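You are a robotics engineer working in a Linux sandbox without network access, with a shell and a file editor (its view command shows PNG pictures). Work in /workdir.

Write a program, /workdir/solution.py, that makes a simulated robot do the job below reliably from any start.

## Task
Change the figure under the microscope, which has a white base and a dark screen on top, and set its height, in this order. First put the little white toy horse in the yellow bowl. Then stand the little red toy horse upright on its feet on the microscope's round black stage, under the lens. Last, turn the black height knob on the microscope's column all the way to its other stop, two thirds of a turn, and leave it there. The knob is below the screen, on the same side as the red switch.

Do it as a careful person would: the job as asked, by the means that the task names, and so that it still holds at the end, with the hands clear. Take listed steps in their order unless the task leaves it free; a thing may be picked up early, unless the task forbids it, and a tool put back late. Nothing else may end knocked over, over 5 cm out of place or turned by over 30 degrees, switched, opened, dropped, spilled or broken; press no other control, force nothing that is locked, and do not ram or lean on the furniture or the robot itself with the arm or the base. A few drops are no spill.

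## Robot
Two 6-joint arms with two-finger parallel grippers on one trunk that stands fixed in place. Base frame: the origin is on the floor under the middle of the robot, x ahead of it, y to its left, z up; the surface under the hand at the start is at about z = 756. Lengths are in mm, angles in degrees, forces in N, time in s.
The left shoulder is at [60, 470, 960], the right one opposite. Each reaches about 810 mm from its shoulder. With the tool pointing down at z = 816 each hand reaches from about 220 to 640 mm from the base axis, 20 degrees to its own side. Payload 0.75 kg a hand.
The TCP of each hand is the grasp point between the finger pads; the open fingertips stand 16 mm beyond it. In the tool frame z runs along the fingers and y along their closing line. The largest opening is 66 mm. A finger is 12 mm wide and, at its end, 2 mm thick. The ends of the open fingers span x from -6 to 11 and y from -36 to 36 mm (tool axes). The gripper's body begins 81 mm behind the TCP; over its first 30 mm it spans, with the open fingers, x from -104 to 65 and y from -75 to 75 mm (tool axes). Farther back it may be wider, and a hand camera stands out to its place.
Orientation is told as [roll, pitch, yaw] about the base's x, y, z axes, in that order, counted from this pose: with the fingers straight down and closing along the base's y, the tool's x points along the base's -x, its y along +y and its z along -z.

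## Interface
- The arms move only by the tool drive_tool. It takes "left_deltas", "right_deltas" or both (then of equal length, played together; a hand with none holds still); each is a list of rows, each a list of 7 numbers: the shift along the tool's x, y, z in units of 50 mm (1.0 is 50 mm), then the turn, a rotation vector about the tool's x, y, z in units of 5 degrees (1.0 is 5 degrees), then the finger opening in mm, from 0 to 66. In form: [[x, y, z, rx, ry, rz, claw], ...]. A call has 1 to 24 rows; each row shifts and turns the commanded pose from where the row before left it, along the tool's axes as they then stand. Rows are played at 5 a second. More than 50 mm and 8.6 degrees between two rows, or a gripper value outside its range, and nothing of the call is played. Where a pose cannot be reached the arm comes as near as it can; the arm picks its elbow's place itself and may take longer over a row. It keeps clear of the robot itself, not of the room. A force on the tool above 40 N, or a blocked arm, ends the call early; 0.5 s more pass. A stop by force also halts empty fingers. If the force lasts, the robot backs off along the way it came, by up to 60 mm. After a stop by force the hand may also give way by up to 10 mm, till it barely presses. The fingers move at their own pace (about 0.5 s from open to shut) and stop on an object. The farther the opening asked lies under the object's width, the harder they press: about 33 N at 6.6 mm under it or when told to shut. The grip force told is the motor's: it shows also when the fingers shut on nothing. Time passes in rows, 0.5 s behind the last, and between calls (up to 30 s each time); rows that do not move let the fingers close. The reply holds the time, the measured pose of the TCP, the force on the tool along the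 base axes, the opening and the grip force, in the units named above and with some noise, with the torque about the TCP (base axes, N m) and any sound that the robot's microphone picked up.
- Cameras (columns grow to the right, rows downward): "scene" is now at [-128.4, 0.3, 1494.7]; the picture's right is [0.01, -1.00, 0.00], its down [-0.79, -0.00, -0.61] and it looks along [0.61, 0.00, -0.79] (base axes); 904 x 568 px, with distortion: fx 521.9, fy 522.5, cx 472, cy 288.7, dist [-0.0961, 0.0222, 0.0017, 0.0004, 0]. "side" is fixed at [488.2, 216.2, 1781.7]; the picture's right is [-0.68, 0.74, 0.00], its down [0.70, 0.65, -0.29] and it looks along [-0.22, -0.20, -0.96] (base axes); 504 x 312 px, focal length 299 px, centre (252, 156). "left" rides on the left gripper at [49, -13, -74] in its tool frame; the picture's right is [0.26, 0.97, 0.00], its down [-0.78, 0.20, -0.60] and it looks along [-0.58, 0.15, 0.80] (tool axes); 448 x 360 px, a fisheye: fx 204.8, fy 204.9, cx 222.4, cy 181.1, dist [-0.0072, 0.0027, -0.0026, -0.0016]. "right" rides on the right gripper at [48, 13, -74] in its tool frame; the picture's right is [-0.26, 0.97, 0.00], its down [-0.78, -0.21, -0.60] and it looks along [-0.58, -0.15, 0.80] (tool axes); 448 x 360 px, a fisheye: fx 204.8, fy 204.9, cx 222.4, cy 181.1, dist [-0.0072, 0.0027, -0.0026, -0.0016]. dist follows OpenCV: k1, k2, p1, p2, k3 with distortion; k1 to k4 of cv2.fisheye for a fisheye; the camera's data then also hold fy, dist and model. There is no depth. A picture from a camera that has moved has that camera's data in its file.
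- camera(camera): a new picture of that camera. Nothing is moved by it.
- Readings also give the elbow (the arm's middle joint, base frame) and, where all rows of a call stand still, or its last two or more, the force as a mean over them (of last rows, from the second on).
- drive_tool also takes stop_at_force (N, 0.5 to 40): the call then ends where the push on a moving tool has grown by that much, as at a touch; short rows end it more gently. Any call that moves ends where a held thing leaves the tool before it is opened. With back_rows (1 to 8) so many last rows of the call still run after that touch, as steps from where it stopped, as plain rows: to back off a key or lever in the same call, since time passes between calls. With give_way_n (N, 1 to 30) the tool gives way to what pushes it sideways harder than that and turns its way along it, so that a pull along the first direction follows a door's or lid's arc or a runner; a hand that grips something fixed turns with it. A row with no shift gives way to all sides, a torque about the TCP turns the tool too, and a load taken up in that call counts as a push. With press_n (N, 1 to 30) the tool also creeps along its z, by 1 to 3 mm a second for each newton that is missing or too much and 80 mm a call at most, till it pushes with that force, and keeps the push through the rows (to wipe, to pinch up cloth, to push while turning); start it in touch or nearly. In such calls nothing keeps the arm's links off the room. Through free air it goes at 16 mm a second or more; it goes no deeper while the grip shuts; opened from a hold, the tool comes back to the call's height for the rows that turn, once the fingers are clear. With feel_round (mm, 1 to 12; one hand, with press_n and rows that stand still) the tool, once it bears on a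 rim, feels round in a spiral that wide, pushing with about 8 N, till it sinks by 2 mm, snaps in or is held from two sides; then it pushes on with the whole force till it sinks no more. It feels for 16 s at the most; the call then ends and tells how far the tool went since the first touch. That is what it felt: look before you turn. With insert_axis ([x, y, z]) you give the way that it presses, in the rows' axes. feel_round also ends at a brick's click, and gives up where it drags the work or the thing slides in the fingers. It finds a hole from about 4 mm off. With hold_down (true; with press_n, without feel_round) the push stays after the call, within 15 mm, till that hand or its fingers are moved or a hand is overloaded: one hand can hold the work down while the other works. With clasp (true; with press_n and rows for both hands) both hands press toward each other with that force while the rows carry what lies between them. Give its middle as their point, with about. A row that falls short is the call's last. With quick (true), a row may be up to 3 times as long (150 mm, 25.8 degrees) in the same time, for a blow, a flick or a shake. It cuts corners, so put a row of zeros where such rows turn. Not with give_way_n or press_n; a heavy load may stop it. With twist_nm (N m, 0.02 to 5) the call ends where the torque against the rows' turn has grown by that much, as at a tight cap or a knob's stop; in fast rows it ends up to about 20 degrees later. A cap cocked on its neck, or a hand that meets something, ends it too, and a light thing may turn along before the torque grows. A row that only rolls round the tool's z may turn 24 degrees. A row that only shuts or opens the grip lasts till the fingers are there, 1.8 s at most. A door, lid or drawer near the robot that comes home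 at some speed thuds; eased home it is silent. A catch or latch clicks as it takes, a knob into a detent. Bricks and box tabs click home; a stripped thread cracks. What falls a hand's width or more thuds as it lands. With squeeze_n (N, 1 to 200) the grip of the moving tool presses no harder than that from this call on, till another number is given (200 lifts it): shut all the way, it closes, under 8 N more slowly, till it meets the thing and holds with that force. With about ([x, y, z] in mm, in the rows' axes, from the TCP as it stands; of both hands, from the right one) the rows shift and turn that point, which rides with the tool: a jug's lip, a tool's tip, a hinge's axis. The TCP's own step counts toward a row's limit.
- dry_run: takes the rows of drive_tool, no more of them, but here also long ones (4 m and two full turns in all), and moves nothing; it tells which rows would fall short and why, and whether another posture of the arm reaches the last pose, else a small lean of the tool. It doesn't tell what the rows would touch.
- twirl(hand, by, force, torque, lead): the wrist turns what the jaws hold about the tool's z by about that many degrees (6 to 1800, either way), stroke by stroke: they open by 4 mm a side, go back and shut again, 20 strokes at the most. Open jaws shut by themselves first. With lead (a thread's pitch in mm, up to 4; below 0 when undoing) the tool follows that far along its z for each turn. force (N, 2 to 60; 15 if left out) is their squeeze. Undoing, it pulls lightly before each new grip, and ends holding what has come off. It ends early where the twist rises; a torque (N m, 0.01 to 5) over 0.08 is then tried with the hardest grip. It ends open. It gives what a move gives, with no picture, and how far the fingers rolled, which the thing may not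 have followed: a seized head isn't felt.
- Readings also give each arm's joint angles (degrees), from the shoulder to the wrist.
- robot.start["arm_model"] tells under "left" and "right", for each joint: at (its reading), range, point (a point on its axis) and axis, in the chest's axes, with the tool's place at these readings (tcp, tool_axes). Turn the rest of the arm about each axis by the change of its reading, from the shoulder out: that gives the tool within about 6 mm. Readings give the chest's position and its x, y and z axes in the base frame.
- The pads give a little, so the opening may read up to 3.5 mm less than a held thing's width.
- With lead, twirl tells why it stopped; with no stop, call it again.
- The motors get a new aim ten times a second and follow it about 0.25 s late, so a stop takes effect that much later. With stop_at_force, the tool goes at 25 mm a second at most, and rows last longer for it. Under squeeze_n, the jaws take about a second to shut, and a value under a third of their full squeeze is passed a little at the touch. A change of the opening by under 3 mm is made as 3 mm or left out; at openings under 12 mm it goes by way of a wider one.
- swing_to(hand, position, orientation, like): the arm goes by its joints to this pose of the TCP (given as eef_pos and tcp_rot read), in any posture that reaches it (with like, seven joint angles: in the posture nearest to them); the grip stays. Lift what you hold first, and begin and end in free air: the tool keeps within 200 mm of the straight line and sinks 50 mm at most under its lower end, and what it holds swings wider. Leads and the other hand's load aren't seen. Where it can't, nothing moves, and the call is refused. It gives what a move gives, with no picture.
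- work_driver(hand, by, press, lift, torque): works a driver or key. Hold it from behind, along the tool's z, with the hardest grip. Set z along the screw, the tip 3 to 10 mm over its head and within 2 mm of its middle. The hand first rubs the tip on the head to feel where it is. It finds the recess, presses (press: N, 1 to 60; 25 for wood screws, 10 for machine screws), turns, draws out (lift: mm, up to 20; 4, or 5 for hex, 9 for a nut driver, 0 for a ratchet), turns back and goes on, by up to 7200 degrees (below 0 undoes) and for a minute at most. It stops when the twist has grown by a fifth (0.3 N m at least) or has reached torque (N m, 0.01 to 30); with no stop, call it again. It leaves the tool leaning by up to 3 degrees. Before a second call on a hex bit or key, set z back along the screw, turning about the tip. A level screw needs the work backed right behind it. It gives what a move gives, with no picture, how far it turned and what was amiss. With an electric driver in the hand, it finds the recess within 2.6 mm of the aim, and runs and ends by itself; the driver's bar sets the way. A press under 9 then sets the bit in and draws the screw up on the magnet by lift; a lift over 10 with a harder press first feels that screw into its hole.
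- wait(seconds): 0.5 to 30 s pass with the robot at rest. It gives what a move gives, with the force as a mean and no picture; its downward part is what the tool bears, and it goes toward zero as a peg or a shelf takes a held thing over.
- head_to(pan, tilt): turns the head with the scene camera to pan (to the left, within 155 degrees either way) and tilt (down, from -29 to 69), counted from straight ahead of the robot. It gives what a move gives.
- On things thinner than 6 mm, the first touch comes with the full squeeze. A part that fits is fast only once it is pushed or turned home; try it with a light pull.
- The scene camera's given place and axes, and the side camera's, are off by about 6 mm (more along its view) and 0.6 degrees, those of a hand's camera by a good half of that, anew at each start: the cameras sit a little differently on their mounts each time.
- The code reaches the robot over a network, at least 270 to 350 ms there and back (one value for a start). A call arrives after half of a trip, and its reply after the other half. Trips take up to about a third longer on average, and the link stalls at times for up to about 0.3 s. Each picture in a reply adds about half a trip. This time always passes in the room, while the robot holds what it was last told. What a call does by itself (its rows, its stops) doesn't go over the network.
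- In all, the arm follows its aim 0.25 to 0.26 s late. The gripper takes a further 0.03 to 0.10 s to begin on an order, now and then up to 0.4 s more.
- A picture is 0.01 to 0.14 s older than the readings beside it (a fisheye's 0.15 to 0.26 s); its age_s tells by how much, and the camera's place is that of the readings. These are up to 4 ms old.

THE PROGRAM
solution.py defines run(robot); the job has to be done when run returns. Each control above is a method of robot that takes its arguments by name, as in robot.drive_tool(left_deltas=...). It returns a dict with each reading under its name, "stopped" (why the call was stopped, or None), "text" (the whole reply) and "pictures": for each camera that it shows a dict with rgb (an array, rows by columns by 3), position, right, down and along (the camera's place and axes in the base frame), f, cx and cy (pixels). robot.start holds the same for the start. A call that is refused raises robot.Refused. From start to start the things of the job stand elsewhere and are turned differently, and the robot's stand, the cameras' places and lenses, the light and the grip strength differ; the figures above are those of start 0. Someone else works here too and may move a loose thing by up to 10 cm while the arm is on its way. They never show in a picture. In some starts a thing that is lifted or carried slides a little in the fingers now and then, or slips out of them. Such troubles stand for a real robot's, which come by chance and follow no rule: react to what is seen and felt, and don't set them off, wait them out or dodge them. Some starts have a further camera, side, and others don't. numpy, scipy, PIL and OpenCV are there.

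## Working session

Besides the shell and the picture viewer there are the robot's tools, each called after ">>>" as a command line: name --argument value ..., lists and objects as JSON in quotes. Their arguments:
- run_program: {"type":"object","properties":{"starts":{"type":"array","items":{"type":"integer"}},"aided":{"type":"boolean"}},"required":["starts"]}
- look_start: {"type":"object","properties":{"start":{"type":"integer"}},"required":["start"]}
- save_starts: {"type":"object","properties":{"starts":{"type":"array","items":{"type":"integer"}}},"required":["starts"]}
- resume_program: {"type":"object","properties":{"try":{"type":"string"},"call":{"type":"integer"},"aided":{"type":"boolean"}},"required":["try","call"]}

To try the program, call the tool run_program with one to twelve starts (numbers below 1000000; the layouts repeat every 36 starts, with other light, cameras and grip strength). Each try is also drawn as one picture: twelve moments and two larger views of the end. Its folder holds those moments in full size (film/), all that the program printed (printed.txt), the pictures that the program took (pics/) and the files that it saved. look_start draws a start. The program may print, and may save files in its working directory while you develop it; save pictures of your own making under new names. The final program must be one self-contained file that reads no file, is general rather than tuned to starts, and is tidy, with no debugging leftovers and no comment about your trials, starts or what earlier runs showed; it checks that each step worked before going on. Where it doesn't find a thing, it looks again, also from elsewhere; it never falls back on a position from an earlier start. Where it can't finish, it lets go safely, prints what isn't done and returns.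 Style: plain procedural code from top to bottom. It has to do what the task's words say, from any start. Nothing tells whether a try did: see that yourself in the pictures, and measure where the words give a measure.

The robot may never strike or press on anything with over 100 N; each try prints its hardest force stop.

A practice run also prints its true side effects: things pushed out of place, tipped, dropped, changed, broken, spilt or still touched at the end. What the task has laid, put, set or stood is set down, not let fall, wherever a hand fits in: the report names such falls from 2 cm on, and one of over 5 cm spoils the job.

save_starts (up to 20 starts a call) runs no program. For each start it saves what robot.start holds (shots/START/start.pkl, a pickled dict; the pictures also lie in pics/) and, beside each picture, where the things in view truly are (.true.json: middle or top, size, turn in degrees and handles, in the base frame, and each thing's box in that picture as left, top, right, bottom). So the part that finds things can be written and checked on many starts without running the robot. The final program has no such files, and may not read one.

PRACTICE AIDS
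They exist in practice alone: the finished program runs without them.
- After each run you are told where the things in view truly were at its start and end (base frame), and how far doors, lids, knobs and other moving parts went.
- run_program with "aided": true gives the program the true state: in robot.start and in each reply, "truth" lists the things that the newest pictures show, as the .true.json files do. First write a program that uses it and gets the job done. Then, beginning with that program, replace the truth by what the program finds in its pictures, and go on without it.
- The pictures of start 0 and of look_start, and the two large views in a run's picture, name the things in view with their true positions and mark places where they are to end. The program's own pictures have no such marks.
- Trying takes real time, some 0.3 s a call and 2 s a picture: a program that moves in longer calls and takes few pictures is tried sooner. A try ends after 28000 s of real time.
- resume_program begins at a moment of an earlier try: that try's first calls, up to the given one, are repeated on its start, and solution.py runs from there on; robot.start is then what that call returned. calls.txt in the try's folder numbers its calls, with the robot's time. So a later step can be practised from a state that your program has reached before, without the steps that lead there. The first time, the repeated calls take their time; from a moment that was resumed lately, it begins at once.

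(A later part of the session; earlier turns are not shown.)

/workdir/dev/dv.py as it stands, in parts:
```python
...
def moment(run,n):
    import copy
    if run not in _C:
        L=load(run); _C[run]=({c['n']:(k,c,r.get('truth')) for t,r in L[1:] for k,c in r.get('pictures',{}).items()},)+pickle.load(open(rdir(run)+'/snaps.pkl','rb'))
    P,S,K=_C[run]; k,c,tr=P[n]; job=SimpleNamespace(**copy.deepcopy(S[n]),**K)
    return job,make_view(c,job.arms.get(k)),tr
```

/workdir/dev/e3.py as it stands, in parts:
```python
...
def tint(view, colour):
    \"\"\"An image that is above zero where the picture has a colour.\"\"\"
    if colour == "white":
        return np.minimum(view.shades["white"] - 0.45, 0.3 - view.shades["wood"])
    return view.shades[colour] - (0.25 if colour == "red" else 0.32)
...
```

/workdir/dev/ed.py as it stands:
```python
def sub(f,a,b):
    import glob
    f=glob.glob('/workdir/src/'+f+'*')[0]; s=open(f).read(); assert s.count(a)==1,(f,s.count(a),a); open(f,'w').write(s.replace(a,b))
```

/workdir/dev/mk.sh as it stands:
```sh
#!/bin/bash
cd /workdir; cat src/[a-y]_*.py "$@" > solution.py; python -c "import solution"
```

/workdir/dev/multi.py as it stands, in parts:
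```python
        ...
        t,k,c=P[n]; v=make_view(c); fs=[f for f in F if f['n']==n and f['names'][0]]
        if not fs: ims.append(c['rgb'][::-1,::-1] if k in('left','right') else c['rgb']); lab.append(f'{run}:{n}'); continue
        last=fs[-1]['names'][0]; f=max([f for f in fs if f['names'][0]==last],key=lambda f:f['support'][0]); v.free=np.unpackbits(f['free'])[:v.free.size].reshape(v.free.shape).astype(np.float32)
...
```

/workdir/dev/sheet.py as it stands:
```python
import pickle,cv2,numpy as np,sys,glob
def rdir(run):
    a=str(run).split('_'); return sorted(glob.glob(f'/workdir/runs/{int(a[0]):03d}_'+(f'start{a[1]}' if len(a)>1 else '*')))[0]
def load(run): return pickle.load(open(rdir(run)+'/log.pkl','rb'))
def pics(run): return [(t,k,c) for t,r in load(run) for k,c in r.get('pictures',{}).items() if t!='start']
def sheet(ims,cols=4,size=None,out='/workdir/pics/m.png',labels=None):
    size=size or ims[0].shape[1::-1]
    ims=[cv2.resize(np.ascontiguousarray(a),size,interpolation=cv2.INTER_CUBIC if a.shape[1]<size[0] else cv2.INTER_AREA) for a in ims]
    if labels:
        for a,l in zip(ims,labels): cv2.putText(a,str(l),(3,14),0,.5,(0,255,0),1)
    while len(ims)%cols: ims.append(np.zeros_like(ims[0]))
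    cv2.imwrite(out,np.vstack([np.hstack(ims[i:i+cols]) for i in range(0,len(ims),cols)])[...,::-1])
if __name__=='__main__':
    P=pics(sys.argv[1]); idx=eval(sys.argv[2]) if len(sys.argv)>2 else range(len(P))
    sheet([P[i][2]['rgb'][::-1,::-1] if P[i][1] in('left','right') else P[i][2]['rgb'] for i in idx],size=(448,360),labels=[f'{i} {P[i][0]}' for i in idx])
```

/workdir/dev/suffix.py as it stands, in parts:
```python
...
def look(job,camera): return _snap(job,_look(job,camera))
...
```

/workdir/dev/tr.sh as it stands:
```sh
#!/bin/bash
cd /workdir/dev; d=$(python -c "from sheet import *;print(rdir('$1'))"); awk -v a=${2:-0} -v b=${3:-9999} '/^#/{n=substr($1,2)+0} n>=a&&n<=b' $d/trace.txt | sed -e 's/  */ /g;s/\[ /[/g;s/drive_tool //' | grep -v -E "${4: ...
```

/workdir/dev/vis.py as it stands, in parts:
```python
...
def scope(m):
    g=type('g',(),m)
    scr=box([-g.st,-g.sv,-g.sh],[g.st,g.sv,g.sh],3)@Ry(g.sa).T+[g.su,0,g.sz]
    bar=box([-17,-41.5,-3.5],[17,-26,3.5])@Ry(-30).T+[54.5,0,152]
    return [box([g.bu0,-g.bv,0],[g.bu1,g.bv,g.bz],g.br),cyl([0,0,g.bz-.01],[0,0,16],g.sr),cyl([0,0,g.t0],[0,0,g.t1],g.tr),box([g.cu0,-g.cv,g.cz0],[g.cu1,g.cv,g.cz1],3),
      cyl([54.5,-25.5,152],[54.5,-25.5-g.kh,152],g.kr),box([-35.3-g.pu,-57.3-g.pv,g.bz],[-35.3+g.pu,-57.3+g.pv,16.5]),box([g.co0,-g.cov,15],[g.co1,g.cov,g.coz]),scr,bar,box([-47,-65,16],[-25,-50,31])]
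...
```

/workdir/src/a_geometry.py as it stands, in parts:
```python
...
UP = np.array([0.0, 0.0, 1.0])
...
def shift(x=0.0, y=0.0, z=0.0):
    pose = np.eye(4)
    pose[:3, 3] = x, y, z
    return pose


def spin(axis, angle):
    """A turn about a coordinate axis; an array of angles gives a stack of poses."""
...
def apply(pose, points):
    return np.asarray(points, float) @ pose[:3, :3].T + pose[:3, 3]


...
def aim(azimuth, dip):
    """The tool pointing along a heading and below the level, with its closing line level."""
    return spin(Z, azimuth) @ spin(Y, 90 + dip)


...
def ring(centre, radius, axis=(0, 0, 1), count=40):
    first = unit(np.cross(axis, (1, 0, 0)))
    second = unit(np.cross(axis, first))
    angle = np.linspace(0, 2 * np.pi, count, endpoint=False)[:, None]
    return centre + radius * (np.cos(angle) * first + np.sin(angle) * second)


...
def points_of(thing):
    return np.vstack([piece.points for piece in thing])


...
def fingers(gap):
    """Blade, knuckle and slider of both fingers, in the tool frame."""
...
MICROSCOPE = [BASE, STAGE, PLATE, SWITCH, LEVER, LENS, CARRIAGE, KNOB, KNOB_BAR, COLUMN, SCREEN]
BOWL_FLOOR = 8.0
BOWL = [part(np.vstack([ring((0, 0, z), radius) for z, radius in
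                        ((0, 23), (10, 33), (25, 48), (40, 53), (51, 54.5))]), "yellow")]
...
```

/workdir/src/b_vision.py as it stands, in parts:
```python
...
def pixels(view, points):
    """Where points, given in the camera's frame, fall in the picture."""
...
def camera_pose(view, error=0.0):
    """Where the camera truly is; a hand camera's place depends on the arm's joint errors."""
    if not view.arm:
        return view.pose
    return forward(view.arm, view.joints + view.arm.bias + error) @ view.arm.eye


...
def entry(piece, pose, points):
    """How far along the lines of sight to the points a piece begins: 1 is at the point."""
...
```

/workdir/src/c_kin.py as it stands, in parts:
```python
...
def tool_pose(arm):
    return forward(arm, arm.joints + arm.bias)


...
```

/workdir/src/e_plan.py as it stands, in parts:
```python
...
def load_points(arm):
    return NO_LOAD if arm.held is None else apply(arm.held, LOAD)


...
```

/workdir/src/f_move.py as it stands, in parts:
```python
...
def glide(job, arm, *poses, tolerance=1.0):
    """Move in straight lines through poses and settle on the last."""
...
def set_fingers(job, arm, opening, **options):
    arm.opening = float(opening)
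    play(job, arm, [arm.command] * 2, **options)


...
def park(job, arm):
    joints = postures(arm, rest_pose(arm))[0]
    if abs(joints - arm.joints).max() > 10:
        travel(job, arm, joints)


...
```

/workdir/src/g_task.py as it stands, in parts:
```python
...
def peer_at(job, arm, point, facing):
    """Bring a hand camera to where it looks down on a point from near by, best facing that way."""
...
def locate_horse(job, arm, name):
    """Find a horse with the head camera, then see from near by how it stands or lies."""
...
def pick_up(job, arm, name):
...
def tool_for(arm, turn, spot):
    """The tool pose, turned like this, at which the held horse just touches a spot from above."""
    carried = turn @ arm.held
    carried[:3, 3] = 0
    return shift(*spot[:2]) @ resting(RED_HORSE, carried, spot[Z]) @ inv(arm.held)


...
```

>>> run_program --starts '[25,10823,7,8]' --aided true

```text
start 25: the program ran to its end; ended at 650 s after 125 calls; force stops 0; side effects: lead horse was dropped, not set down; toy horse was let fall 7 cm into its place; picture: runs/021_start25/film.png
truly, at the start (base frame, mm): toy horse middle [441.0, -22.0, 795.0], turned 90.0 degrees; trinket bowl middle [419.0, 202.0, 782.0], turned 57.0 degrees; toy horse middle [484.0, -345.0, 779.0], turned -118.0 degrees; coin microscope stage top [441.0, -27.0, 772.0], turned -120.0 degrees; coin microscope middle [462.0, -40.0, 901.0], turned -120.0 degrees; coin microscope lamp switch middle [380.0, -59.0, 777.0], turned to -0.0 degrees (shut 0.0, open 40.0); desk lamp arm middle [596.0, -134.0, 1292.0], turned to 0.1 degrees (shut -15.0, open 35.0); rubber stamp middle [670.0, -150.0, 795.0], turned 100.0 degrees; coin microscope plug middle [555.0, 110.0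, 777.0], turned 89.0 degrees; coin microscope cord middle [598.0, 35.0, 770.0]; desk lamp middle [605.0, -450.0, 1041.0], turned 90.0 degrees; desk lamp switch middle [642.0, -420.0, 783.0], turned to -0.0 degrees (shut 0.0, open 40.0); ink pad middle [670.0, -29.0, 764.0], turned 91.0 degrees
truly, at the end (base frame, mm): toy horse middle [430.0, 35.0, 780.0], turned -156.0 degrees; trinket bowl middle [419.0, 202.0, 782.0], turned 56.0 degrees; toy horse middle [484.0, -345.0, 779.0], turned -118.0 degrees; coin microscope stage top [441.0, -27.0, 772.0], turned -120.0 degrees
truly, parts that move: coin microscope lamp switch turns from 0 (shut) to 40 (open) degrees: -0 at the start, -0 to -0 on the way, -0 at the end; desk lamp arm turns from -15 (shut) to 35 (open) degrees: 0.1 at the start, 0.1 to 0.1 on the way, 0.1 at the end; desk lamp switch turns from 0 (shut) to 40 (open) degrees: -0 at the start, -0 to -0 on the way, -0 at the end; calculator point key slides from 0 (shut) to 2 (open) mm: -0 at the start, -0 to -0 on the way, -0 at the end; calculator zero key slides from 0 (shut) to 2 (open) mm: -0 at the start, -0 to -0 on the way, -0 at the end; calculator equals key slides from 0 (shut) to 2 (open) mm: -0 at the start, -0 to -0 on the way, -0 at the end; calculator plus key slides from 0 (shut) to 2 (open) mm: -0 at the start, -0 to -0 on the way, -0 at the end; calculator two key slides from 0 (shut) to 2 (open) mm: -0 at the start, -0 to -0 on the way, -0 at the end
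XX drop left [422. 142. 871.]
Trouble: held thing left
Trouble: the white horse slipped out of the fingers
Trouble: the white horse is not to be found
Trouble: the white horse is not to be found
Trouble: the white horse is not to be found
Trouble: the white horse is not to be found
Trouble: the white horse is not to be found
Trouble: the hand cannot get to the white horse
Not done: putting the white horse in the bowl; standing the red horse on the stage; turning the knob to its other stop; seeing that both horses are in their places

start 10823: the program ran to its end; ended at 582 s after 141 calls; force stops 0; side effects: toy horse was let fall 4 cm into its place; picture: runs/021_start10823/film.png
truly, at the start (base frame, mm): toy horse middle [441.0, -22.0, 795.0], turned 90.0 degrees; trinket bowl middle [412.0, 267.0, 782.0], turned 126.0 degrees; toy horse middle [455.0, -296.0, 779.0], turned -113.0 degrees; coin microscope stage top [441.0, -27.0, 772.0], turned -120.0 degrees; coin microscope focus dial middle [472.0, -83.0, 908.0], turned to 0.0 degrees (shut 0.0, open 240.0); coin microscope middle [462.0, -39.0, 901.0], turned -120.0 degrees; coin microscope lamp switch middle [380.0, -58.0, 777.0], turned to -0.0 degrees (shut 0.0, open 40.0); desk lamp arm middle [596.0, -134.0, 1292.0], turned to 0.1 degrees (shut -15.0, open 35.0); rubber stamp middle [670.0, -150.0, 795.0], turned 100.0 degrees; coin microscope plug middle [555.0, 110.0, 777.0], turned 89.0 degrees; coin microscope cord middle [598.0, 35.0, 770.0]; desk lamp middle [605.0, -450.0, 1041.0], turned 90.0 degrees; desk lamp switch middle [642.0, -420.0, 783.0], turned to -0.0 degrees (shut 0.0, open 40.0); ink pad middle [670.0, -29.0, 764.0], turned 91.0 degrees
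truly, at the end (base frame, mm): toy horse middle [471.0, 214.0, 764.0], turned 157.0 degrees; trinket bowl middle [410.0, 267.0, 782.0], turned 123.0 degrees; toy horse middle [455.0, -296.0, 779.0], turned -113.0 degrees; coin microscope stage top [441.0, -27.0, 772.0], turned -120.0 degrees; coin microscope focus dial middle [472.0, -83.0, 908.0], turned to 0.0 degrees (shut 0.0, open 240.0)
truly, parts that move: coin microscope focus dial turns from 0 (shut) to 240 (open) degrees: 0 at the start, 0 to 0 on the way, 0 at the end; coin microscope lamp switch turns from 0 (shut) to 40 (open) degrees: -0 at the start, -0 to -0 on the way, -0 at the end; desk lamp arm turns from -15 (shut) to 35 (open) degrees: 0.1 at the start, 0.1 to 0.1 on the way, 0.1 at the end; desk lamp switch turns from 0 (shut) to 40 (open) degrees: -0 at the start, -0 to -0 on the way, -0 at the end; calculator point key slides from 0 (shut) to 2 (open) mm: -0 at the start, -0 to -0 on the way, -0 at the end; calculator zero key slides from 0 (shut) to 2 (open) mm: -0 at the start, -0 to -0 on the way, -0 at the end; calculator equals key slides from 0 (shut) to 2 (open) mm: -0 at the start, -0 to -0 on the way, -0 at the end; calculator plus key slides from 0 (shut) to 2 (open) mm: -0 at the start, -0 to -0 on the way, -0 at the end
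XX drop left [422. 124. 857.]
Trouble: held thing left
Trouble: the white horse slipped out of the fingers
Trouble: the white horse is not to be found
Trouble: the hand cannot get to the white horse
Trouble: the hand cannot get to the white horse
Trouble: the hand cannot get to the white horse
Trouble: the white horse slipped out of the fingers
Trouble: the hand cannot get to the white horse
Not done: putting the white horse in the bowl; standing the red horse on the stage; turning the knob to its other stop; seeing that both horses are in their places

start 7: the program ran to its end; ended at 626 s after 151 calls; force stops 0; side effects: lead horse was dropped, not set down; toy horse was let fall 11 cm into its place; picture: runs/021_start7/film.png
truly, at the start (base frame, mm): toy horse middle [441.0, -72.0, 795.0], turned 90.0 degrees; trinket bowl middle [424.0, 136.0, 782.0], turned -124.0 degrees; toy horse middle [352.0, -376.0, 779.0], turned 119.0 degrees; coin microscope stage top [441.0, -77.0, 772.0], turned -120.0 degrees; coin microscope focus dial middle [472.0, -133.0, 908.0], turned to 0.0 degrees (shut 0.0, open 240.0); coin microscope middle [462.0, -89.0, 901.0], turned -120.0 degrees; coin microscope lamp switch middle [380.0, -108.0, 777.0], turned to -0.0 degrees (shut 0.0, open 40.0); coin microscope plug middle [555.0, 60.0, 777.0], turned 89.0 degrees; desk lamp arm middle [596.0, -184.0, 1292.0], turned to 0.1 degrees (shut -15.0, open 35.0); coin microscope cord middle [598.0, -15.0, 770.0]; model lorry middle [620.0, 150.0, 776.0], turned 110.0 degrees; calculator point key middle [702.0, 56.0, 771.0], slid to -0.0 (shut 0.0, open 2.0); calculator zero key middle [702.0, 78.0, 771.0], slid to -0.0 (shut 0.0, open 2.0);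 calculator equals key middle [702.0, 34.0, 771.0], slid to -0.0 (shut 0.0, open 2.0); calculator plus key middle [702.0, 12.0, 771.0], slid to -0.0 (shut 0.0, open 2.0); ink pad middle [670.0, -79.0, 764.0], turned 91.0 degrees
truly, at the end (base frame, mm): toy horse middle [451.0, 63.0, 764.0], turned -33.0 degrees; trinket bowl middle [424.0, 136.0, 782.0], turned -124.0 degrees; toy horse middle [352.0, -376.0, 779.0], turned 119.0 degrees; coin microscope stage top [441.0, -77.0, 772.0], turned -120.0 degrees; coin microscope focus dial middle [472.0, -133.0, 908.0], turned to 0.0 degrees (shut 0.0, open 240.0)
truly, parts that move: coin microscope focus dial turns from 0 (shut) to 240 (open) degrees: 0 at the start, 0 to 0 on the way, 0 at the end; coin microscope lamp switch turns from 0 (shut) to 40 (open) degrees: -0 at the start, -0 to -0 on the way, -0 at the end; desk lamp arm turns from -15 (shut) to 35 (open) degrees: 0.1 at the start, 0.1 to 0.1 on the way, 0.1 at the end; calculator point key slides from 0 (shut) to 2 (open) mm: -0 at the start, -0 to -0 on the way, -0 at the end; calculator zero key slides from 0 (shut) to 2 (open) mm: -0 at the start, -0 to -0 on the way, -0 at the end; calculator equals key slides from 0 (shut) to 2 (open) mm: -0 at the start, -0 to -0 on the way, -0 at the end; calculator plus key slides from 0 (shut) to 2 (open) mm: -0 at the start, -0 to -0 on the way, -0 at the end; calculator one key slides from 0 (shut) to 2 (open) mm: -0 at the start, -0 to -0 on the way, -0 at the end
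XX drop left [437.  78. 877.]
Trouble: held thing left
Trouble: the white horse slipped out of the fingers
Trouble: the hand cannot get to the white horse
Trouble: the white horse is not to be found
Trouble: the hand cannot get to the white horse
Trouble: the white horse is not where it was expected
Trouble: the white horse is not to be found
Trouble: the white horse is not where it was expected
Not done: putting the white horse in the bowl; standing the red horse on the stage; turning the knob to its other stop; seeing that both horses are in their places

start 8: the program ran to its end; ended at 817 s after 292 calls; force stops 2, the hardest at 40 N; side effects: none; picture: runs/021_start8/film.png
truly, at the start (base frame, mm): toy horse middle [441.0, -22.0, 795.0], turned 90.0 degrees; trinket bowl middle [343.0, 255.0, 782.0], turned -47.0 degrees; toy horse middle [367.0, -225.0, 779.0], turned -134.0 degrees; coin microscope stage top [441.0, -27.0, 772.0], turned -120.0 degrees; coin microscope focus dial middle [472.0, -83.0, 908.0], turned to 0.0 degrees (shut 0.0, open 240.0); coin microscope middle [462.0, -40.0, 901.0], turned -120.0 degrees; coin microscope lamp switch middle [380.0, -59.0, 777.0], turned to -0.0 degrees (shut 0.0, open 40.0); coin microscope plug middle [555.0, 110.0, 777.0], turned 89.0 degrees; desk lamp arm middle [596.0, -134.0, 1292.0], turned to 0.1 degrees (shut -15.0, open 35.0); coin microscope cord middle [598.0, 35.0, 770.0]; model lorry middle [620.0, 200.0, 776.0], turned 110.0 degrees; rubber stamp middle [670.0, -150.0, 795.0], turned 100.0 degrees
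truly, at the end (base frame, mm): toy horse middle [346.0, 245.0, 773.0], turned -141.0 degrees; trinket bowl middle [341.0, 253.0, 782.0], turned -45.0 degrees; toy horse middle [437.0, -27.0, 795.0], turned 161.0 degrees; coin microscope stage top [443.0, -29.0, 772.0], turned -119.0 degrees; coin microscope focus dial middle [475.0, -84.0, 908.0], turned to 240.0 degrees (shut 0.0, open 240.0)
truly, parts that move: coin microscope focus dial turns from 0 (shut) to 240 (open) degrees: 0 at the start, 0 to 240 on the way, 240 at the end; coin microscope lamp switch turns from 0 (shut) to 40 (open) degrees: -0 at the start, -0 to -0 on the way, -0 at the end; desk lamp arm turns from -15 (shut) to 35 (open) degrees: 0.1 at the start, 0.1 to 0.1 on the way, 0.1 at the end; calculator equals key slides from 0 (shut) to 2 (open) mm: -0 at the start, -0 to -0 on the way, -0 at the end; calculator point key slides from 0 (shut) to 2 (open) mm: -0 at the start, -0 to -0 on the way, -0 at the end; calculator plus key slides from 0 (shut) to 2 (open) mm: -0 at the start, -0 to -0 on the way, -0 at the end; calculator zero key slides from 0 (shut) to 2 (open) mm: -0 at the start, -0 to -0 on the way, -0 at the end; calculator three key slides from 0 (shut) to 2 (open) mm: -0 at the start, -0 to -0 on the way, -0 at the end
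Trouble: the white horse is not where it was expected
XX drop left [360. 125. 867.]
Trouble: held thing left
Trouble: the white horse slipped out of the fingers
Trouble: stopped in row 9 (left hand): the held thing left the tool; the commanded pose is now the measured one
Trouble: stopped in row 5 (left hand): the force on the tool passed its limit at 40 N (the readings are from after the stop); the commanded pose is now the measured one
Trouble: stopped in row 5 (left hand): the force on the tool passed its limit at 40 N (the readings are from after the stop); the commanded pose is now the measured one
XX drop right [ 440. -236.  850.]
Trouble: held thing left
Trouble: the red horse slipped out of the fingers
Trouble: the hand cannot get to the stage with this grip
Done: the white horse is in the bowl, the red one on the stage, the knob at its other stop.
```

```bash
cd /workdir/dev; cat > bs.sh <<'E'
#!/bin/bash
# compact: per picture the best match, prints, choices
./tr.sh $1 ${2:-0} ${3:-9999} | awk '/^#/{n=$1; if($2=="camera"){c=$3} } /BEST|HELD/{if(n!=m){printf "\n%s %s",n,substr(c,1,1);m=n}; printf " %s",$0} /choose/{printf " {az %s dip %s r%s}",$3,$5,$(NF-2)} /PRINT/{printf "\n%s %s",n,substr($0,7,70)}' | sed -e 's/ in tool/ T/g;s/\([0-9][0-9]\)\.[0-9]*/\1/g;s/yaw /y/g;s/tilt /t/g;s/ BEST //g;s/ HELD /H/g'; echo
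E
chmod +x bs.sh; ./bs.sh 21_25 28 62; ./bs.sh 21_7 28 90
```

```text
#28 Trouble: held thing left
#30 Trouble: the white horse slipped out of the fingers
#38 s [388 191 778] y-91 t0 0.0 [480 250 764] y179 t90 0.35 [484 211 778] y-179 t0 0.38 [632 217 778] y-154 t0 0.42 {az -80 dip 50 r[51]}
#41 l [459 203 778] y110 t0 0.0 [508 157 764] y-148 t89 0.5 [500 171 774] y42 t65 0.46 {az -100 dip 65 r[36]}
#43 l [456 204 778] y87 t0 0.67 [351 151 778] y-90 t0 0.41 [488 192 778] y-132 t0 0.0 {az -60 dip 50 r[41]}
#45 l [459 189 774] y101 t66 0.4 [526 140 781] y135 t77 0.33 [357 165 778] y-29 t0 0.0
#45 Trouble: the white horse is not to be found
#53 s [388 192 778] y-90 t0 0.0 [493 221 778] y-75 t0 0.43 [482 208 778] y-166 t0 0.0 [632 217 778] y-154 t0 0.42 {az -80 dip 50 r[51]}
#56 l [474 178 774] y92 t68 0.5 [365 202 778] y-60 t0 0.0 [506 151 764] y24 t90 0.55 {az -80 dip 50 r[35]}
#58 l [460 123 764] y12 t87 0.54 [450 183 774] y-102 t68 0.65 [560 87 778] y-58 t0 0.42 {az -80 dip 50 r[43]}
#60 l [459 180 778] y-92 t0 0.0 [493 110 764] y-88 t91 0.55 [350 194 778] y-36 t0 0.34
#60 Trouble: the white horse is not to be found
 {az -90 dip 55 r[34]}
#29 XX drop left [437 78 877]
#30 Trouble: held thing left
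#32 Trouble: the white horse slipped out of the fingers
#40 s [451 63 763] y-32 t92 0.75 {az -80 dip 50 r[51]}
#43 l [500 88 764] y30 t90 0.48 [457 123 778] y-104 t0 0.35 [492 178 778] y-120 t0 0.0 {az -100 dip 65 r[36]}
#45 l [463 89 778] y-136 t0 0.0 [451 135 778] y92 t0 0.65 [346 96 778] y-61 t0 0.33 {az -80 dip 50 r[41]}
#47 l [458 110 778] y-98 t0 0.51 [474 73 778] y-165 t0 0.46 [351 128 778] y-14 t0 0.36
#48 Trouble: the hand cannot get to the white horse
#56 s [451 63 763] y-32 t92 0.75 {az -80 dip 50 r[51]}
#60 l [497 86 764] y30 t90 0.46 [454 134 778] y95 t0 0.56 [500 173 778] y-134 t0 0.0 {az -100 dip 50 r[41]}
#62 l [451 114 774] y-101 t67 0.52 [397 181 778] y41 t0 0.46 [468 47 764] y13 t89 0.58 {az -80 dip 50 r[51]}
#64 l [478 95 778] y-149 t0 0.54 [498 108 764] y45 t90 0.31 [458 143 774] y70 t67 0.58
#64 Trouble: the white horse is not to be found
#74 s [451 63 763] y-32 t92 0.75 {az -80 dip 50 r[51]}
#77 l [497 86 764] y30 t90 0.5 [454 134 778] y97 t0 0.5 [486 178 778] y-122 t0 0.0 {az -100 dip 50 r[39]}
#79 l [453 112 774] y-94 t67 0.6 [456 67 778] y-162 t0 0.5 [377 187 764] y118 t90 0.48
#80 Trouble: the hand cannot get to the white horse
#90 s [451 63 763] y-32 t92 0.77 {az -80 dip 50 r[51]}
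```

```bash
cd /workdir/dev; cat > v1.py <<'E'
from dv import *
# raw pictures; scene cropped round the microscope
ims=[];lab=[]
for tok in sys.argv[1].split():
    run,ns=tok.split(':')
    for n in map(int,ns.split(',')):
        job,v,_=moment(run,n); im=v.picture['rgb']
        if len(sys.argv)>2: im=np.repeat(np.uint8(np.clip(128+400*tint(v,sys.argv[2]),0,255))[...,None],3,2)
        if v.arm: im=im[::-1,::-1]
        else: im=cv2.getRectSubPix(im,(250,200),tuple(map(float,pixels(v,apply(inv(v.pose),job.scope[:3,3]+(0,float(__import__('os').environ.get('DY',100)),0))))))
        ims.append(im); lab.append(f'{run}:{n}')
sheet(ims,min(4,len(ims)),(400,320),labels=lab)
E
python v1.py "21_25:38,41,58,60 21_7:40,43,45,62"
```

```text
(no output)
```

View /workdir/pics/m.png

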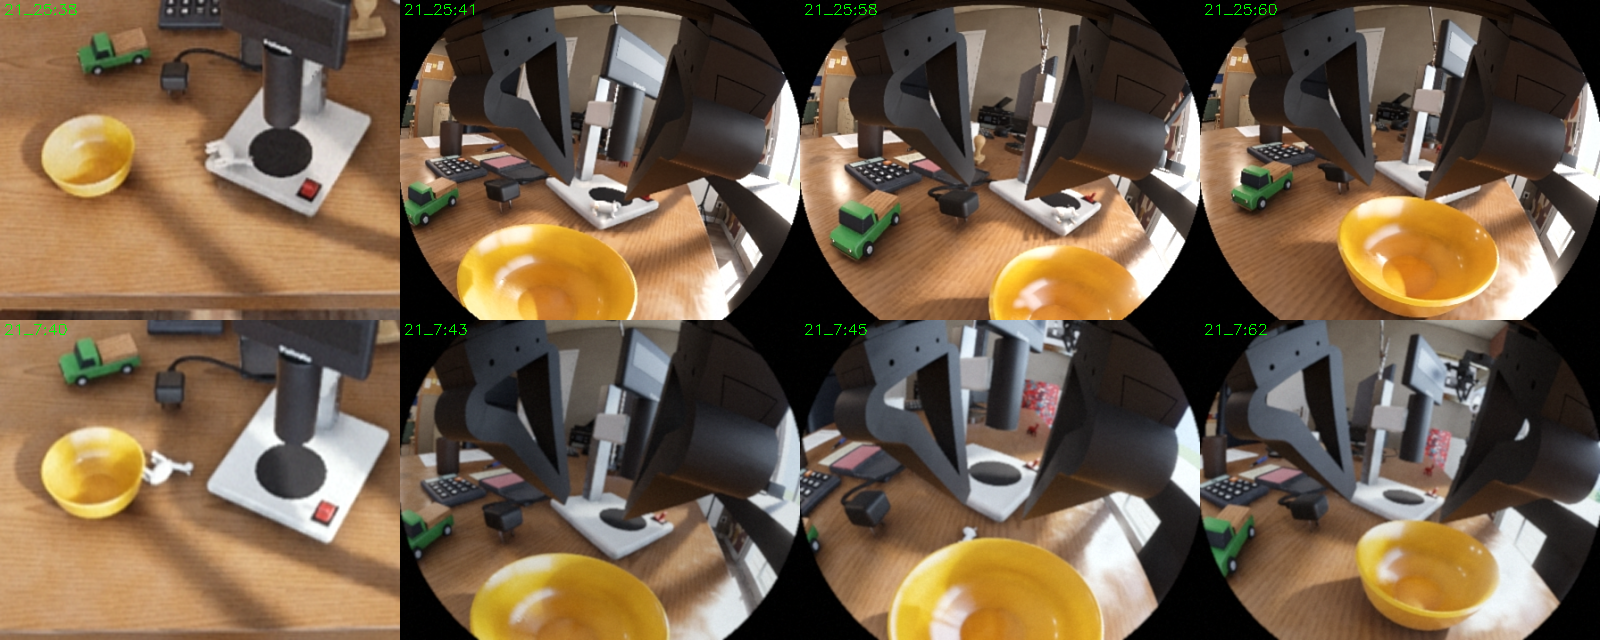

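```bash
cd /workdir/dev; ./bs.sh 21_8 0 400 | cut -c1-150; cat > v2.py <<'E'
from dv import *
ims=[]
for n in (38,41,58,43):
    job,v,_=moment('21_25',n); c=apply(inv(camera_pose(v)),job.scope[:3,3]+(-11,62,24)); u=pixels(v,c); r=int(55*v.picture['f']/norm(c))
    im=cv2.getRectSubPix(v.picture['rgb'],(2*r,2*r),tuple(map(float,u))); ims.append(im[::-1,::-1] if v.arm else im)
sheet(ims,4,(250,250))
E
python v2.py
```

```text
#6 s [359 -219 778] y-135 t0 0.82
#7 s [431 -18 794] y92 t0 0.95 {az -20 dip 35 r[55]}
#10 l [451 -24 780] y77 t90 0.93 {az -103 dip 25 r[4.9]}
#16 l [450 -24 780] y76 t88 0.38
#16 Trouble: the white horse is not where it was expected
#28 s [431 -18 794] y91 t0 0.95 {az -20 dip 35 r[51]}
#31 l [431 -18 794] y90 t0 0.87 {az -64 dip 30 r[13]}
#35 l [431 -19 794] y90 t0 0.83 {az -120 dip 55 r[34]}
#48 XX drop left [360 125 867]
#49 Trouble: held thing left
#51 Trouble: the white horse slipped out of the fingers
#59 s [300 115 778] y-135 t0 0.0 [415 222 763] y31 t93 0.67 [307 225 778] y-61 t0 0.0 [599 233 774] y8 t67 0.34 {az -60 dip 50 r[51]}
#62 l [407 220 764] y34 t90 0.69 [374 232 764] y175 t91 0.39 [378 204 778] y62 t0 0.51 {az -43 dip 110 r[14]}
#66 l [409 221 763] y30 t92 0.95 {az 60 dip 55 r[28]}
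#94 l H[325 254 859] y143 t148 T [5.4 0.1 9.7] 
#97 l H[332 255 835] y144 t141 T [5.9 0.1 9. ] 
#99 Trouble: stopped in row 9 (left hand): the held thing left the tool; t {az 60 dip 55 r[34]}
#108 l H[328 254 865 ] y144 t141 T [5.9 0.1 9. ] 
#110 l H[343 253 840] y-32 t140 T [0.1 0.1 6.8] 
#114 Trouble: stopped in row 5 (left hand): the force on the tool passed it {az 60 dip 55 r[20]}
#123 l H[334 249 855] y-33 t139 T [0.1 0.1 6.8] 
#126 l H[340 251 827] y-32 t139 T [0.1 0.1 6.8] 
#129 Trouble: stopped in row 5 (left hand): the force on the tool passed it {az 60 dip 55 r[20]}
#138 l H[335 249 853] y-33 t140 T [0.1 0.1 6.8] 
#141 l H[339 249 828] y-32 t139 T [0.1 0.1 6.8] 
#153 s [359 -219 778] y-135 t0 0.82 {az 60 dip 65 r[57]}
#156 r [362 -223 778] y-133 t0 0.98 {az 47 dip 32 r[16]}
#161 r [363 -221 778] y-133 t0 0.88
#172 r H[323 -260 832] y-134 t7 T [9.4 0.1 6.9]  {az -2 dip 28 r[4.3]}
#173 XX drop right [440 -236 850]
#174 Trouble: held thing left
#177 Trouble: the red horse slipped out of the fingers
#184 s [431 -171 778] y-106 t0 0.41 [439 -152 764] y123 t90 0.65 [579 -342 778] y14 t0 0.0 [679 -374 778] y0 t0 0.0 {az 40 dip 35 r[51]}
#187 r [441 -152 763] y125 t95 0.89 {az 35 dip 45 r[10]}
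#191 r [444 -152 763] y122 t97 0.95
#202 r H[384 -191 787] y121 t96 T [6.9 -0.1 10]  {az 33 dip 29 r[4.7]}
#212 Trouble: the hand cannot get to the stage with this grip
#219 s [431 -228 764] y127 t88 0.62 [576 -343 778] y15 t0 0.0 [405 -247 774] y-90 t68 0.29 [627 -351 778] y-30 t0 0.0 {az 60 dip 50 r[59]}
#222 r [434 -230 763] y117 t94 0.87 {az 40 dip 110 r[14]}
#227 r [433 -230 763] y119 t95 0.92
#241 r H[430 -228 842] y112 t97 T [4.1 0.3 8.6]  {az 78 dip 23 r[10]}
#247 r H[398 -91 815] y157 t11 T [5.7 0.2 7.1] 
#251 r H[419 -44 804] y160 t8 T [5.5 0.1 7.6] 
#253 r H[425 -26 801] y159 t10 T [5.2 -0.1 8.1] 
#255 r H[425 -20 798] y158 t10 T [4.8 -0.3 8.5] 
#260 r H[426 -21 798] y159 t9 T [4.5 -0.4 8.9] 
#268 r [425 -20 794] y159 t0 0.8
#292 Done: the white horse is in the bowl, the red one on the stage, the kn
```

View /workdir/pics/m.png

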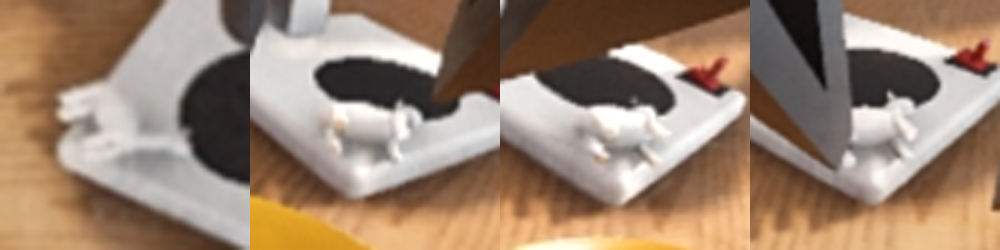

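```bash
cd /workdir/dev; cp -r ../src src_v3; cat > e6.py <<'E'
from ed import sub
# line of sight
sub('g','''    for azimuth, dip, distance in product(range(-120, 121, 20), (35, 50, 65), (80, 110, 140)):
        pose = shift(*point) @ aim(azimuth, dip) @ shift(-30, 0, -distance)
        cost = 0.1 * abs(azimuth - facing * arm.side) + 0.2 * abs(dip - 50) + 0.3 * distance
''','''    for azimuth, dip, distance in product(range(-120, 121, 20), (35, 50, 65, 80), (80, 110, 140)):
        pose = shift(*point) @ aim(azimuth, dip) @ shift(-30, 0, -distance)
        camera = inv(pose @ arm.eye)
        sights = apply(camera, ring(point, 20, count=8))
        hidden = np.any([entry(piece, camera @ place, sights) < 1 for piece, place in screens], axis=0)
        cost = 0.1 * abs(azimuth - facing * arm.side) + 0.2 * abs(dip - 55) + 0.3 * distance + 25 * hidden.sum()
''')
sub('g','''best facing that way."""
''','''best facing that way."""
    screens = [(piece, job.scope) for piece in MICROSCOPE] + [(BOWL[0], job.places["bowl"])]
''')
# depth in the bowl
sub('g','''def let_go(job, arm):
    job.places[arm.horse], width, arm.held = tool_pose(arm) @ arm.held, arm.gap, None
    set_fingers(job, arm, min(66, width + 7))
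    set_fingers(job, arm, min(66, width + 24))
''','''def tool_in_bowl(arm, turn, middle):
    """The tool pose at which the held horse, or the opened fingers, just touch the bowl's hollow."""
    tool = tool_for(arm, turn, middle)
    points = apply(tool, np.vstack([load_points(arm), points_of(fingers(arm.gap + 12))])) - middle
    return shift(z=(6 + norm(points[:, :2], axis=1).clip(0, 45) ** 2 / 95 - points[:, Z]).max()) @ tool


def let_go(job, arm, wider):
    job.places[arm.horse], width, arm.held = tool_pose(arm) @ arm.held, arm.gap, None
    set_fingers(job, arm, min(66, width + 7))
    set_fingers(job, arm, min(66, width + wider))
''')
sub('g','''tolerance=2.5 if distance else 1.4)
    let_go(job, arm)''','''tolerance=2.5 if distance else 1.4)
    let_go(job, arm, 24)''')
sub('g','''tolerance=3)
    let_go(job, arm)''','''tolerance=3)
    let_go(job, arm, 24)''')
sub('h','let_go(job, arm)','let_go(job, arm, 24 if arm.gap < 25 else 14)')
sub('h','tool_for(arm, aim(azimuth, dip), first + BOWL_FLOOR * UP)','tool_in_bowl(arm, aim(azimuth, dip), first)')
sub('h','tool_for(arm, tool, middle + BOWL_FLOOR * UP)','tool_in_bowl(arm, tool, middle)')
sub('a','BOWL_FLOOR = 8.0\n','')
sub('a','(0, 0, BOWL_FLOOR)','(0, 0, 8)')
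E
python e6.py; cat > exp2.py <<'E'

# ---- development experiment: drop the white horse early, then collect pictures of it
def put_white_in_bowl(job):
    arm=job.arms['left']; r=np.random.default_rng(int(abs(job.robot.start['left_eef_pos'][0]*10+job.robot.start['pictures']['scene']['f']*10)))
    locate_horse(job,arm,arm.horse); pick_up(job,arm,arm.horse)
    out=tool_pose(arm); k=r.uniform(.25,.85); glide(job,arm,shift(*(k-1)*(out-arm.target)[:3,3])@out@spin(Z,r.choice([-12,12])),tolerance=5)
    arm.held=None; set_fingers(job,arm,66); glide(job,arm,out,tolerance=8); park(job,arm)
    t=[x for x in job.robot.camera(camera='scene')['truth'] if x['name']=='toy horse' and x['centre'][1]>job.scope[1,3]-110]; look(job,'scene')
    for f in (70,0,130): peer_at(job,arm,np.array(t[0]['centre']),f)
    raise KeyboardInterrupt
_r2=run
def run(robot):
    try: _r2(robot)
    except KeyboardInterrupt: pass
E
cd ..; dev/mk.sh dev/suffix.py dev/exp2.py
```

```text
(no output)
```

>>> run_program --starts '[72,109,146,183]' --aided true

```text
start 72: the program ran to its end; ended at 111 s after 38 calls; force stops 0; side effects: none; picture: runs/022_start72/film.png
truly, at the start (base frame, mm): toy horse middle [491.0, -22.0, 795.0], turned 90.0 degrees; trinket bowl middle [477.0, 324.0, 782.0], turned -43.0 degrees; toy horse middle [347.0, -273.0, 779.0], turned 11.0 degrees; coin microscope stage top [491.0, -27.0, 772.0], turned -120.0 degrees; coin microscope focus dial middle [522.0, -83.0, 908.0], turned to 0.0 degrees (shut 0.0, open 240.0); coin microscope middle [512.0, -40.0, 901.0], turned -120.0 degrees; coin microscope lamp switch middle [430.0, -59.0, 777.0], turned to -0.0 degrees (shut 0.0, open 40.0); coin microscope plug middle [605.0,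 110.0, 777.0], turned 89.0 degrees; coin microscope cord middle [648.0, 35.0, 770.0]; model lorry middle [670.0, 200.0, 776.0], turned 110.0 degrees; desk lamp arm middle [646.0, -134.0, 1292.0], turned to 0.1 degrees (shut -15.0, open 35.0)
truly, at the end (base frame, mm): toy horse middle [430.0, 25.0, 764.0], turned -11.0 degrees; trinket bowl middle [477.0, 324.0, 782.0], turned -43.0 degrees; toy horse middle [347.0, -273.0, 779.0], turned 11.0 degrees; coin microscope stage top [491.0, -27.0, 772.0], turned -120.0 degrees; coin microscope middle [512.0, -40.0, 901.0], turned -120.0 degrees; coin microscope lamp switch middle [430.0, -59.0, 777.0], turned to -0.0 degrees (shut 0.0, open 40.0); coin microscope plug middle [605.0, 110.0, 777.0], turned 89.0 degrees; coin microscope cord middle [648.0, 35.0, 770.0]; model lorry middle [670.0, 200.0, 776.0], turned 110.0 degrees; calculator plus key middle [752.0, 62.0, 771.0], slid to -0.0 (shut 0.0, open 2.0); calculator equals key middle [752.0, 84.0, 771.0], slid to -0.0 (shut 0.0, open 2.0); ink pad middle [720.0, -29.0, 764.0], turned 91.0 degrees; calculator point key middle [752.0, 106.0, 771.0], slid to -0.0 (shut 0.0, open 2.0); calculator zero key middle [752.0, 128.0, 771.0], slid to -0.0 (shut 0.0, open 2.0); calculator minus key middle [774.0, 62.0, 771.0], slid to -0.0 (shut 0.0, open 2.0); calculator three key middle [774.0, 84.0, 771.0], slid to -0.0 (shut 0.0, open 2.0)
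truly, parts that move: coin microscope focus dial turns from 0 (shut) to 240 (open) degrees: 0 at the start, 0 to 0 on the way, 0 at the end; coin microscope lamp switch turns from 0 (shut) to 40 (open) degrees: -0 at the start, -0 to -0 on the way, -0 at the end; desk lamp arm turns from -15 (shut) to 35 (open) degrees: 0.1 at the start, 0.1 to 0.1 on the way, 0.1 at the end; calculator point key slides from 0 (shut) to 2 (open) mm: -0 at the start, -0 to -0 on the way, -0 at the end; calculator zero key slides from 0 (shut) to 2 (open) mm: -0 at the start, -0 to -0 on the way, -0 at the end; calculator equals key slides from 0 (shut) to 2 (open) mm: -0 at the start, -0 to -0 on the way, -0 at the end; calculator plus key slides from 0 (shut) to 2 (open) mm: -0 at the start, -0 to -0 on the way, -0 at the end; calculator two key slides from 0 (shut) to 2 (open) mm: -0 at the start, -0 to -0 on the way, -0 at the end

start 109: the program ran to its end; ended at 116 s after 38 calls; force stops 0; side effects: none; picture: runs/022_start109/film.png
truly, at the start (base frame, mm): toy horse middle [441.0, -72.0, 795.0], turned 90.0 degrees; trinket bowl middle [361.0, 217.0, 782.0], turned 0.0 degrees; toy horse middle [466.0, -240.0, 779.0], turned -62.0 degrees; coin microscope stage top [441.0, -77.0, 772.0], turned -120.0 degrees; coin microscope focus dial middle [472.0, -133.0, 908.0], turned to 0.0 degrees (shut 0.0, open 240.0); coin microscope middle [462.0, -90.0, 901.0], turned -120.0 degrees; coin microscope lamp switch middle [380.0, -109.0, 777.0], turned to -0.0 degrees (shut 0.0, open 40.0); coin microscope plug middle [555.0, 60.0, 777.0], turned 89.0 degrees; desk lamp arm middle [596.0, -184.0, 1292.0], turned to 0.1 degrees (shut -15.0,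 open 35.0); coin microscope cord middle [598.0, -15.0, 770.0]; model lorry middle [620.0, 150.0, 776.0], turned 110.0 degrees; calculator zero key middle [702.0, 78.0, 771.0], slid to -0.0 (shut 0.0, open 2.0)
truly, at the end (base frame, mm): toy horse middle [405.0, -48.0, 795.0], turned 133.0 degrees; trinket bowl middle [361.0, 217.0, 782.0], turned 0.0 degrees; toy horse middle [466.0, -240.0, 779.0], turned -62.0 degrees; coin microscope stage top [441.0, -77.0, 772.0], turned -120.0 degrees; coin microscope focus dial middle [472.0, -133.0, 908.0], turned to 0.0 degrees (shut 0.0, open 240.0); coin microscope middle [462.0, -90.0, 901.0], turned -120.0 degrees; coin microscope lamp switch middle [380.0, -109.0, 777.0], turned to -0.0 degrees (shut 0.0, open 40.0); coin microscope plug middle [555.0, 60.0, 777.0], turned 89.0 degrees; coin microscope cord middle [598.0, -15.0, 770.0]; model lorry middle [620.0, 150.0, 776.0], turned 110.0 degrees; ink pad middle [670.0, -79.0, 764.0], turned 91.0 degrees; calculator plus key middle [702.0, 12.0, 771.0], slid to -0.0 (shut 0.0, open 2.0); calculator equals key middle [702.0, 34.0, 771.0], slid to -0.0 (shut 0.0, open 2.0); calculator point key middle [702.0, 56.0, 771.0], slid to -0.0 (shut 0.0, open 2.0); calculator zero key middle [702.0, 78.0, 771.0], slid to -0.0 (shut 0.0, open 2.0); calculator minus key middle [724.0, 12.0, 771.0], slid to -0.0 (shut 0.0, open 2.0)
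truly, parts that move: coin microscope focus dial turns from 0 (shut) to 240 (open) degrees: 0 at the start, 0 to 0 on the way, 0 at the end; coin microscope lamp switch turns from 0 (shut) to 40 (open) degrees: -0 at the start, -0 to -0 on the way, -0 at the end; desk lamp arm turns from -15 (shut) to 35 (open) degrees: 0.1 at the start, 0.1 to 0.1 on the way, 0.1 at the end; calculator zero key slides from 0 (shut) to 2 (open) mm: -0 at the start, -0 to -0 on the way, -0 at the end; calculator plus key slides from 0 (shut) to 2 (open) mm: -0 at the start, -0 to -0 on the way, -0 at the end; calculator equals key slides from 0 (shut) to 2 (open) mm: -0 at the start, -0 to -0 on the way, -0 at the end; calculator point key slides from 0 (shut) to 2 (open) mm: -0 at the start, -0 to -0 on the way, -0 at the end; calculator minus key slides from 0 (shut) to 2 (open) mm: -0 at the start, -0 to -0 on the way, -0 at the end

start 146: the program ran to its end; ended at 122 s after 40 calls; force stops 0; side effects: none; picture: runs/022_start146/film.png
truly, at the start (base frame, mm): toy horse middle [491.0, -22.0, 795.0], turned 90.0 degrees; trinket bowl middle [455.0, 268.0, 782.0], turned -34.0 degrees; toy horse middle [393.0, -300.0, 779.0], turned 56.0 degrees; coin microscope stage top [491.0, -27.0, 772.0], turned -120.0 degrees; coin microscope focus dial middle [522.0, -83.0, 908.0], turned to 0.0 degrees (shut 0.0, open 240.0); coin microscope middle [512.0, -40.0, 901.0], turned -120.0 degrees; coin microscope lamp switch middle [430.0, -59.0, 777.0], turned to -0.0 degrees (shut 0.0, open 40.0); coin microscope plug middle [605.0, 110.0, 777.0], turned 89.0 degrees; desk lamp arm middle [646.0, -134.0, 1292.0], turned to 0.1 degrees (shut -15.0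, open 35.0); coin microscope cord middle [648.0, 35.0, 770.0]; rubber stamp middle [720.0, -150.0, 795.0], turned 100.0 degrees; model lorry middle [670.0, 200.0, 776.0], turned 110.0 degrees
truly, at the end (base frame, mm): toy horse middle [477.0, -6.0, 795.0], turned 116.0 degrees; trinket bowl middle [455.0, 268.0, 782.0], turned -34.0 degrees; toy horse middle [393.0, -300.0, 779.0], turned 56.0 degrees; coin microscope stage top [491.0, -27.0, 772.0], turned -120.0 degrees; coin microscope focus dial middle [522.0, -83.0, 908.0], turned to 0.0 degrees (shut 0.0, open 240.0); coin microscope middle [512.0, -40.0, 901.0], turned -120.0 degrees; coin microscope lamp switch middle [430.0, -59.0, 777.0], turned to -0.0 degrees (shut 0.0, open 40.0); coin microscope plug middle [605.0, 110.0, 777.0], turned 89.0 degrees; coin microscope cord middle [648.0, 35.0, 770.0]; model lorry middle [670.0, 200.0, 776.0], turned 110.0 degrees; ink pad middle [720.0, -29.0, 764.0], turned 91.0 degrees; rubber stamp middle [720.0, -150.0, 795.0], turned 100.0 degrees; calculator plus key middle [752.0, 62.0, 771.0], slid to -0.0 (shut 0.0, open 2.0); calculator equals key middle [752.0, 84.0, 771.0], slid to -0.0 (shut 0.0, open 2.0); calculator point key middle [752.0, 106.0, 771.0], slid to -0.0 (shut 0.0, open 2.0); calculator zero key middle [752.0, 128.0, 771.0], slid to -0.0 (shut 0.0, open 2.0)
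truly, parts that move: coin microscope focus dial turns from 0 (shut) to 240 (open) degrees: 0 at the start, 0 to 0 on the way, 0 at the end; coin microscope lamp switch turns from 0 (shut) to 40 (open) degrees: -0 at the start, -0 to -0 on the way, -0 at the end; desk lamp arm turns from -15 (shut) to 35 (open) degrees: 0.1 at the start, 0.1 to 0.1 on the way, 0.1 at the end; calculator point key slides from 0 (shut) to 2 (open) mm: -0 at the start, -0 to -0 on the way, -0 at the end; calculator zero key slides from 0 (shut) to 2 (open) mm: -0 at the start, -0 to -0 on the way, -0 at the end; calculator equals key slides from 0 (shut) to 2 (open) mm: -0 at the start, -0 to -0 on the way, -0 at the end; calculator plus key slides from 0 (shut) to 2 (open) mm: -0 at the start, -0 to -0 on the way, -0 at the end; calculator two key slides from 0 (shut) to 2 (open) mm: -0 at the start, -0 to -0 on the way, -0 at the end

start 183: the program ran to its end; ended at 163 s after 54 calls; force stops 0; side effects: none; picture: runs/022_start183/film.png
truly, at the start (base frame, mm): toy horse middle [491.0, -22.0, 795.0], turned 90.0 degrees; trinket bowl middle [468.0, 282.0, 782.0], turned -51.0 degrees; toy horse middle [379.0, -269.0, 779.0], turned 152.0 degrees; coin microscope stage top [491.0, -27.0, 772.0], turned -120.0 degrees; coin microscope focus dial middle [522.0, -83.0, 908.0], turned to 0.0 degrees (shut 0.0, open 240.0); coin microscope middle [512.0, -40.0, 901.0], turned -120.0 degrees; coin microscope lamp switch middle [430.0, -59.0, 777.0], turned to -0.0 degrees (shut 0.0, open 40.0); coin microscope plug middle [605.0, 110.0, 777.0], turned 89.0 degrees; desk lamp arm middle [646.0, -134.0, 1292.0], turned to 0.1 degrees (shut -15.0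, open 35.0); coin microscope cord middle [648.0, 35.0, 770.0]; model lorry middle [670.0, 200.0, 776.0], turned 110.0 degrees
truly, at the end (base frame, mm): toy horse middle [472.0, -2.0, 795.0], turned 96.0 degrees; trinket bowl middle [468.0, 282.0, 782.0], turned -51.0 degrees; toy horse middle [379.0, -269.0, 779.0], turned 152.0 degrees; coin microscope stage top [491.0, -27.0, 772.0], turned -120.0 degrees; coin microscope focus dial middle [522.0, -83.0, 908.0], turned to 0.0 degrees (shut 0.0, open 240.0); coin microscope middle [512.0, -40.0, 901.0], turned -120.0 degrees; coin microscope lamp switch middle [430.0, -59.0, 777.0], turned to -0.0 degrees (shut 0.0, open 40.0); coin microscope plug middle [605.0, 110.0, 777.0], turned 89.0 degrees; coin microscope cord middle [648.0, 35.0, 770.0]; model lorry middle [670.0, 200.0, 776.0], turned 110.0 degrees; ink pad middle [720.0, -29.0, 764.0], turned 91.0 degrees; calculator plus key middle [752.0, 62.0, 771.0], slid to -0.0 (shut 0.0, open 2.0); calculator equals key middle [752.0, 84.0, 771.0], slid to -0.0 (shut 0.0, open 2.0); calculator minus key middle [774.0, 62.0, 771.0], slid to -0.0 (shut 0.0, open 2.0); calculator three key middle [774.0, 84.0, 771.0], slid to -0.0 (shut 0.0, open 2.0); calculator two key middle [774.0, 106.0, 771.0], slid to -0.0 (shut 0.0, open 2.0)
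truly, parts that move: coin microscope focus dial turns from 0 (shut) to 240 (open) degrees: 0 at the start, 0 to 0 on the way, 0 at the end; coin microscope lamp switch turns from 0 (shut) to 40 (open) degrees: -0 at the start, -0 to -0 on the way, -0 at the end; desk lamp arm turns from -15 (shut) to 35 (open) degrees: 0.1 at the start, 0.1 to 0.1 on the way, 0.1 at the end; calculator equals key slides from 0 (shut) to 2 (open) mm: -0 at the start, -0 to -0 on the way, -0 at the end; calculator point key slides from 0 (shut) to 2 (open) mm: -0 at the start, -0 to -0 on the way, -0 at the end; calculator plus key slides from 0 (shut) to 2 (open) mm: -0 at the start, -0 to -0 on the way, -0 at the end; calculator zero key slides from 0 (shut) to 2 (open) mm: -0 at the start, -0 to -0 on the way, -0 at the end; calculator three key slides from 0 (shut) to 2 (open) mm: -0 at the start, -0 to -0 on the way, -0 at the end
Trouble: the hand cannot get to the white horse
```

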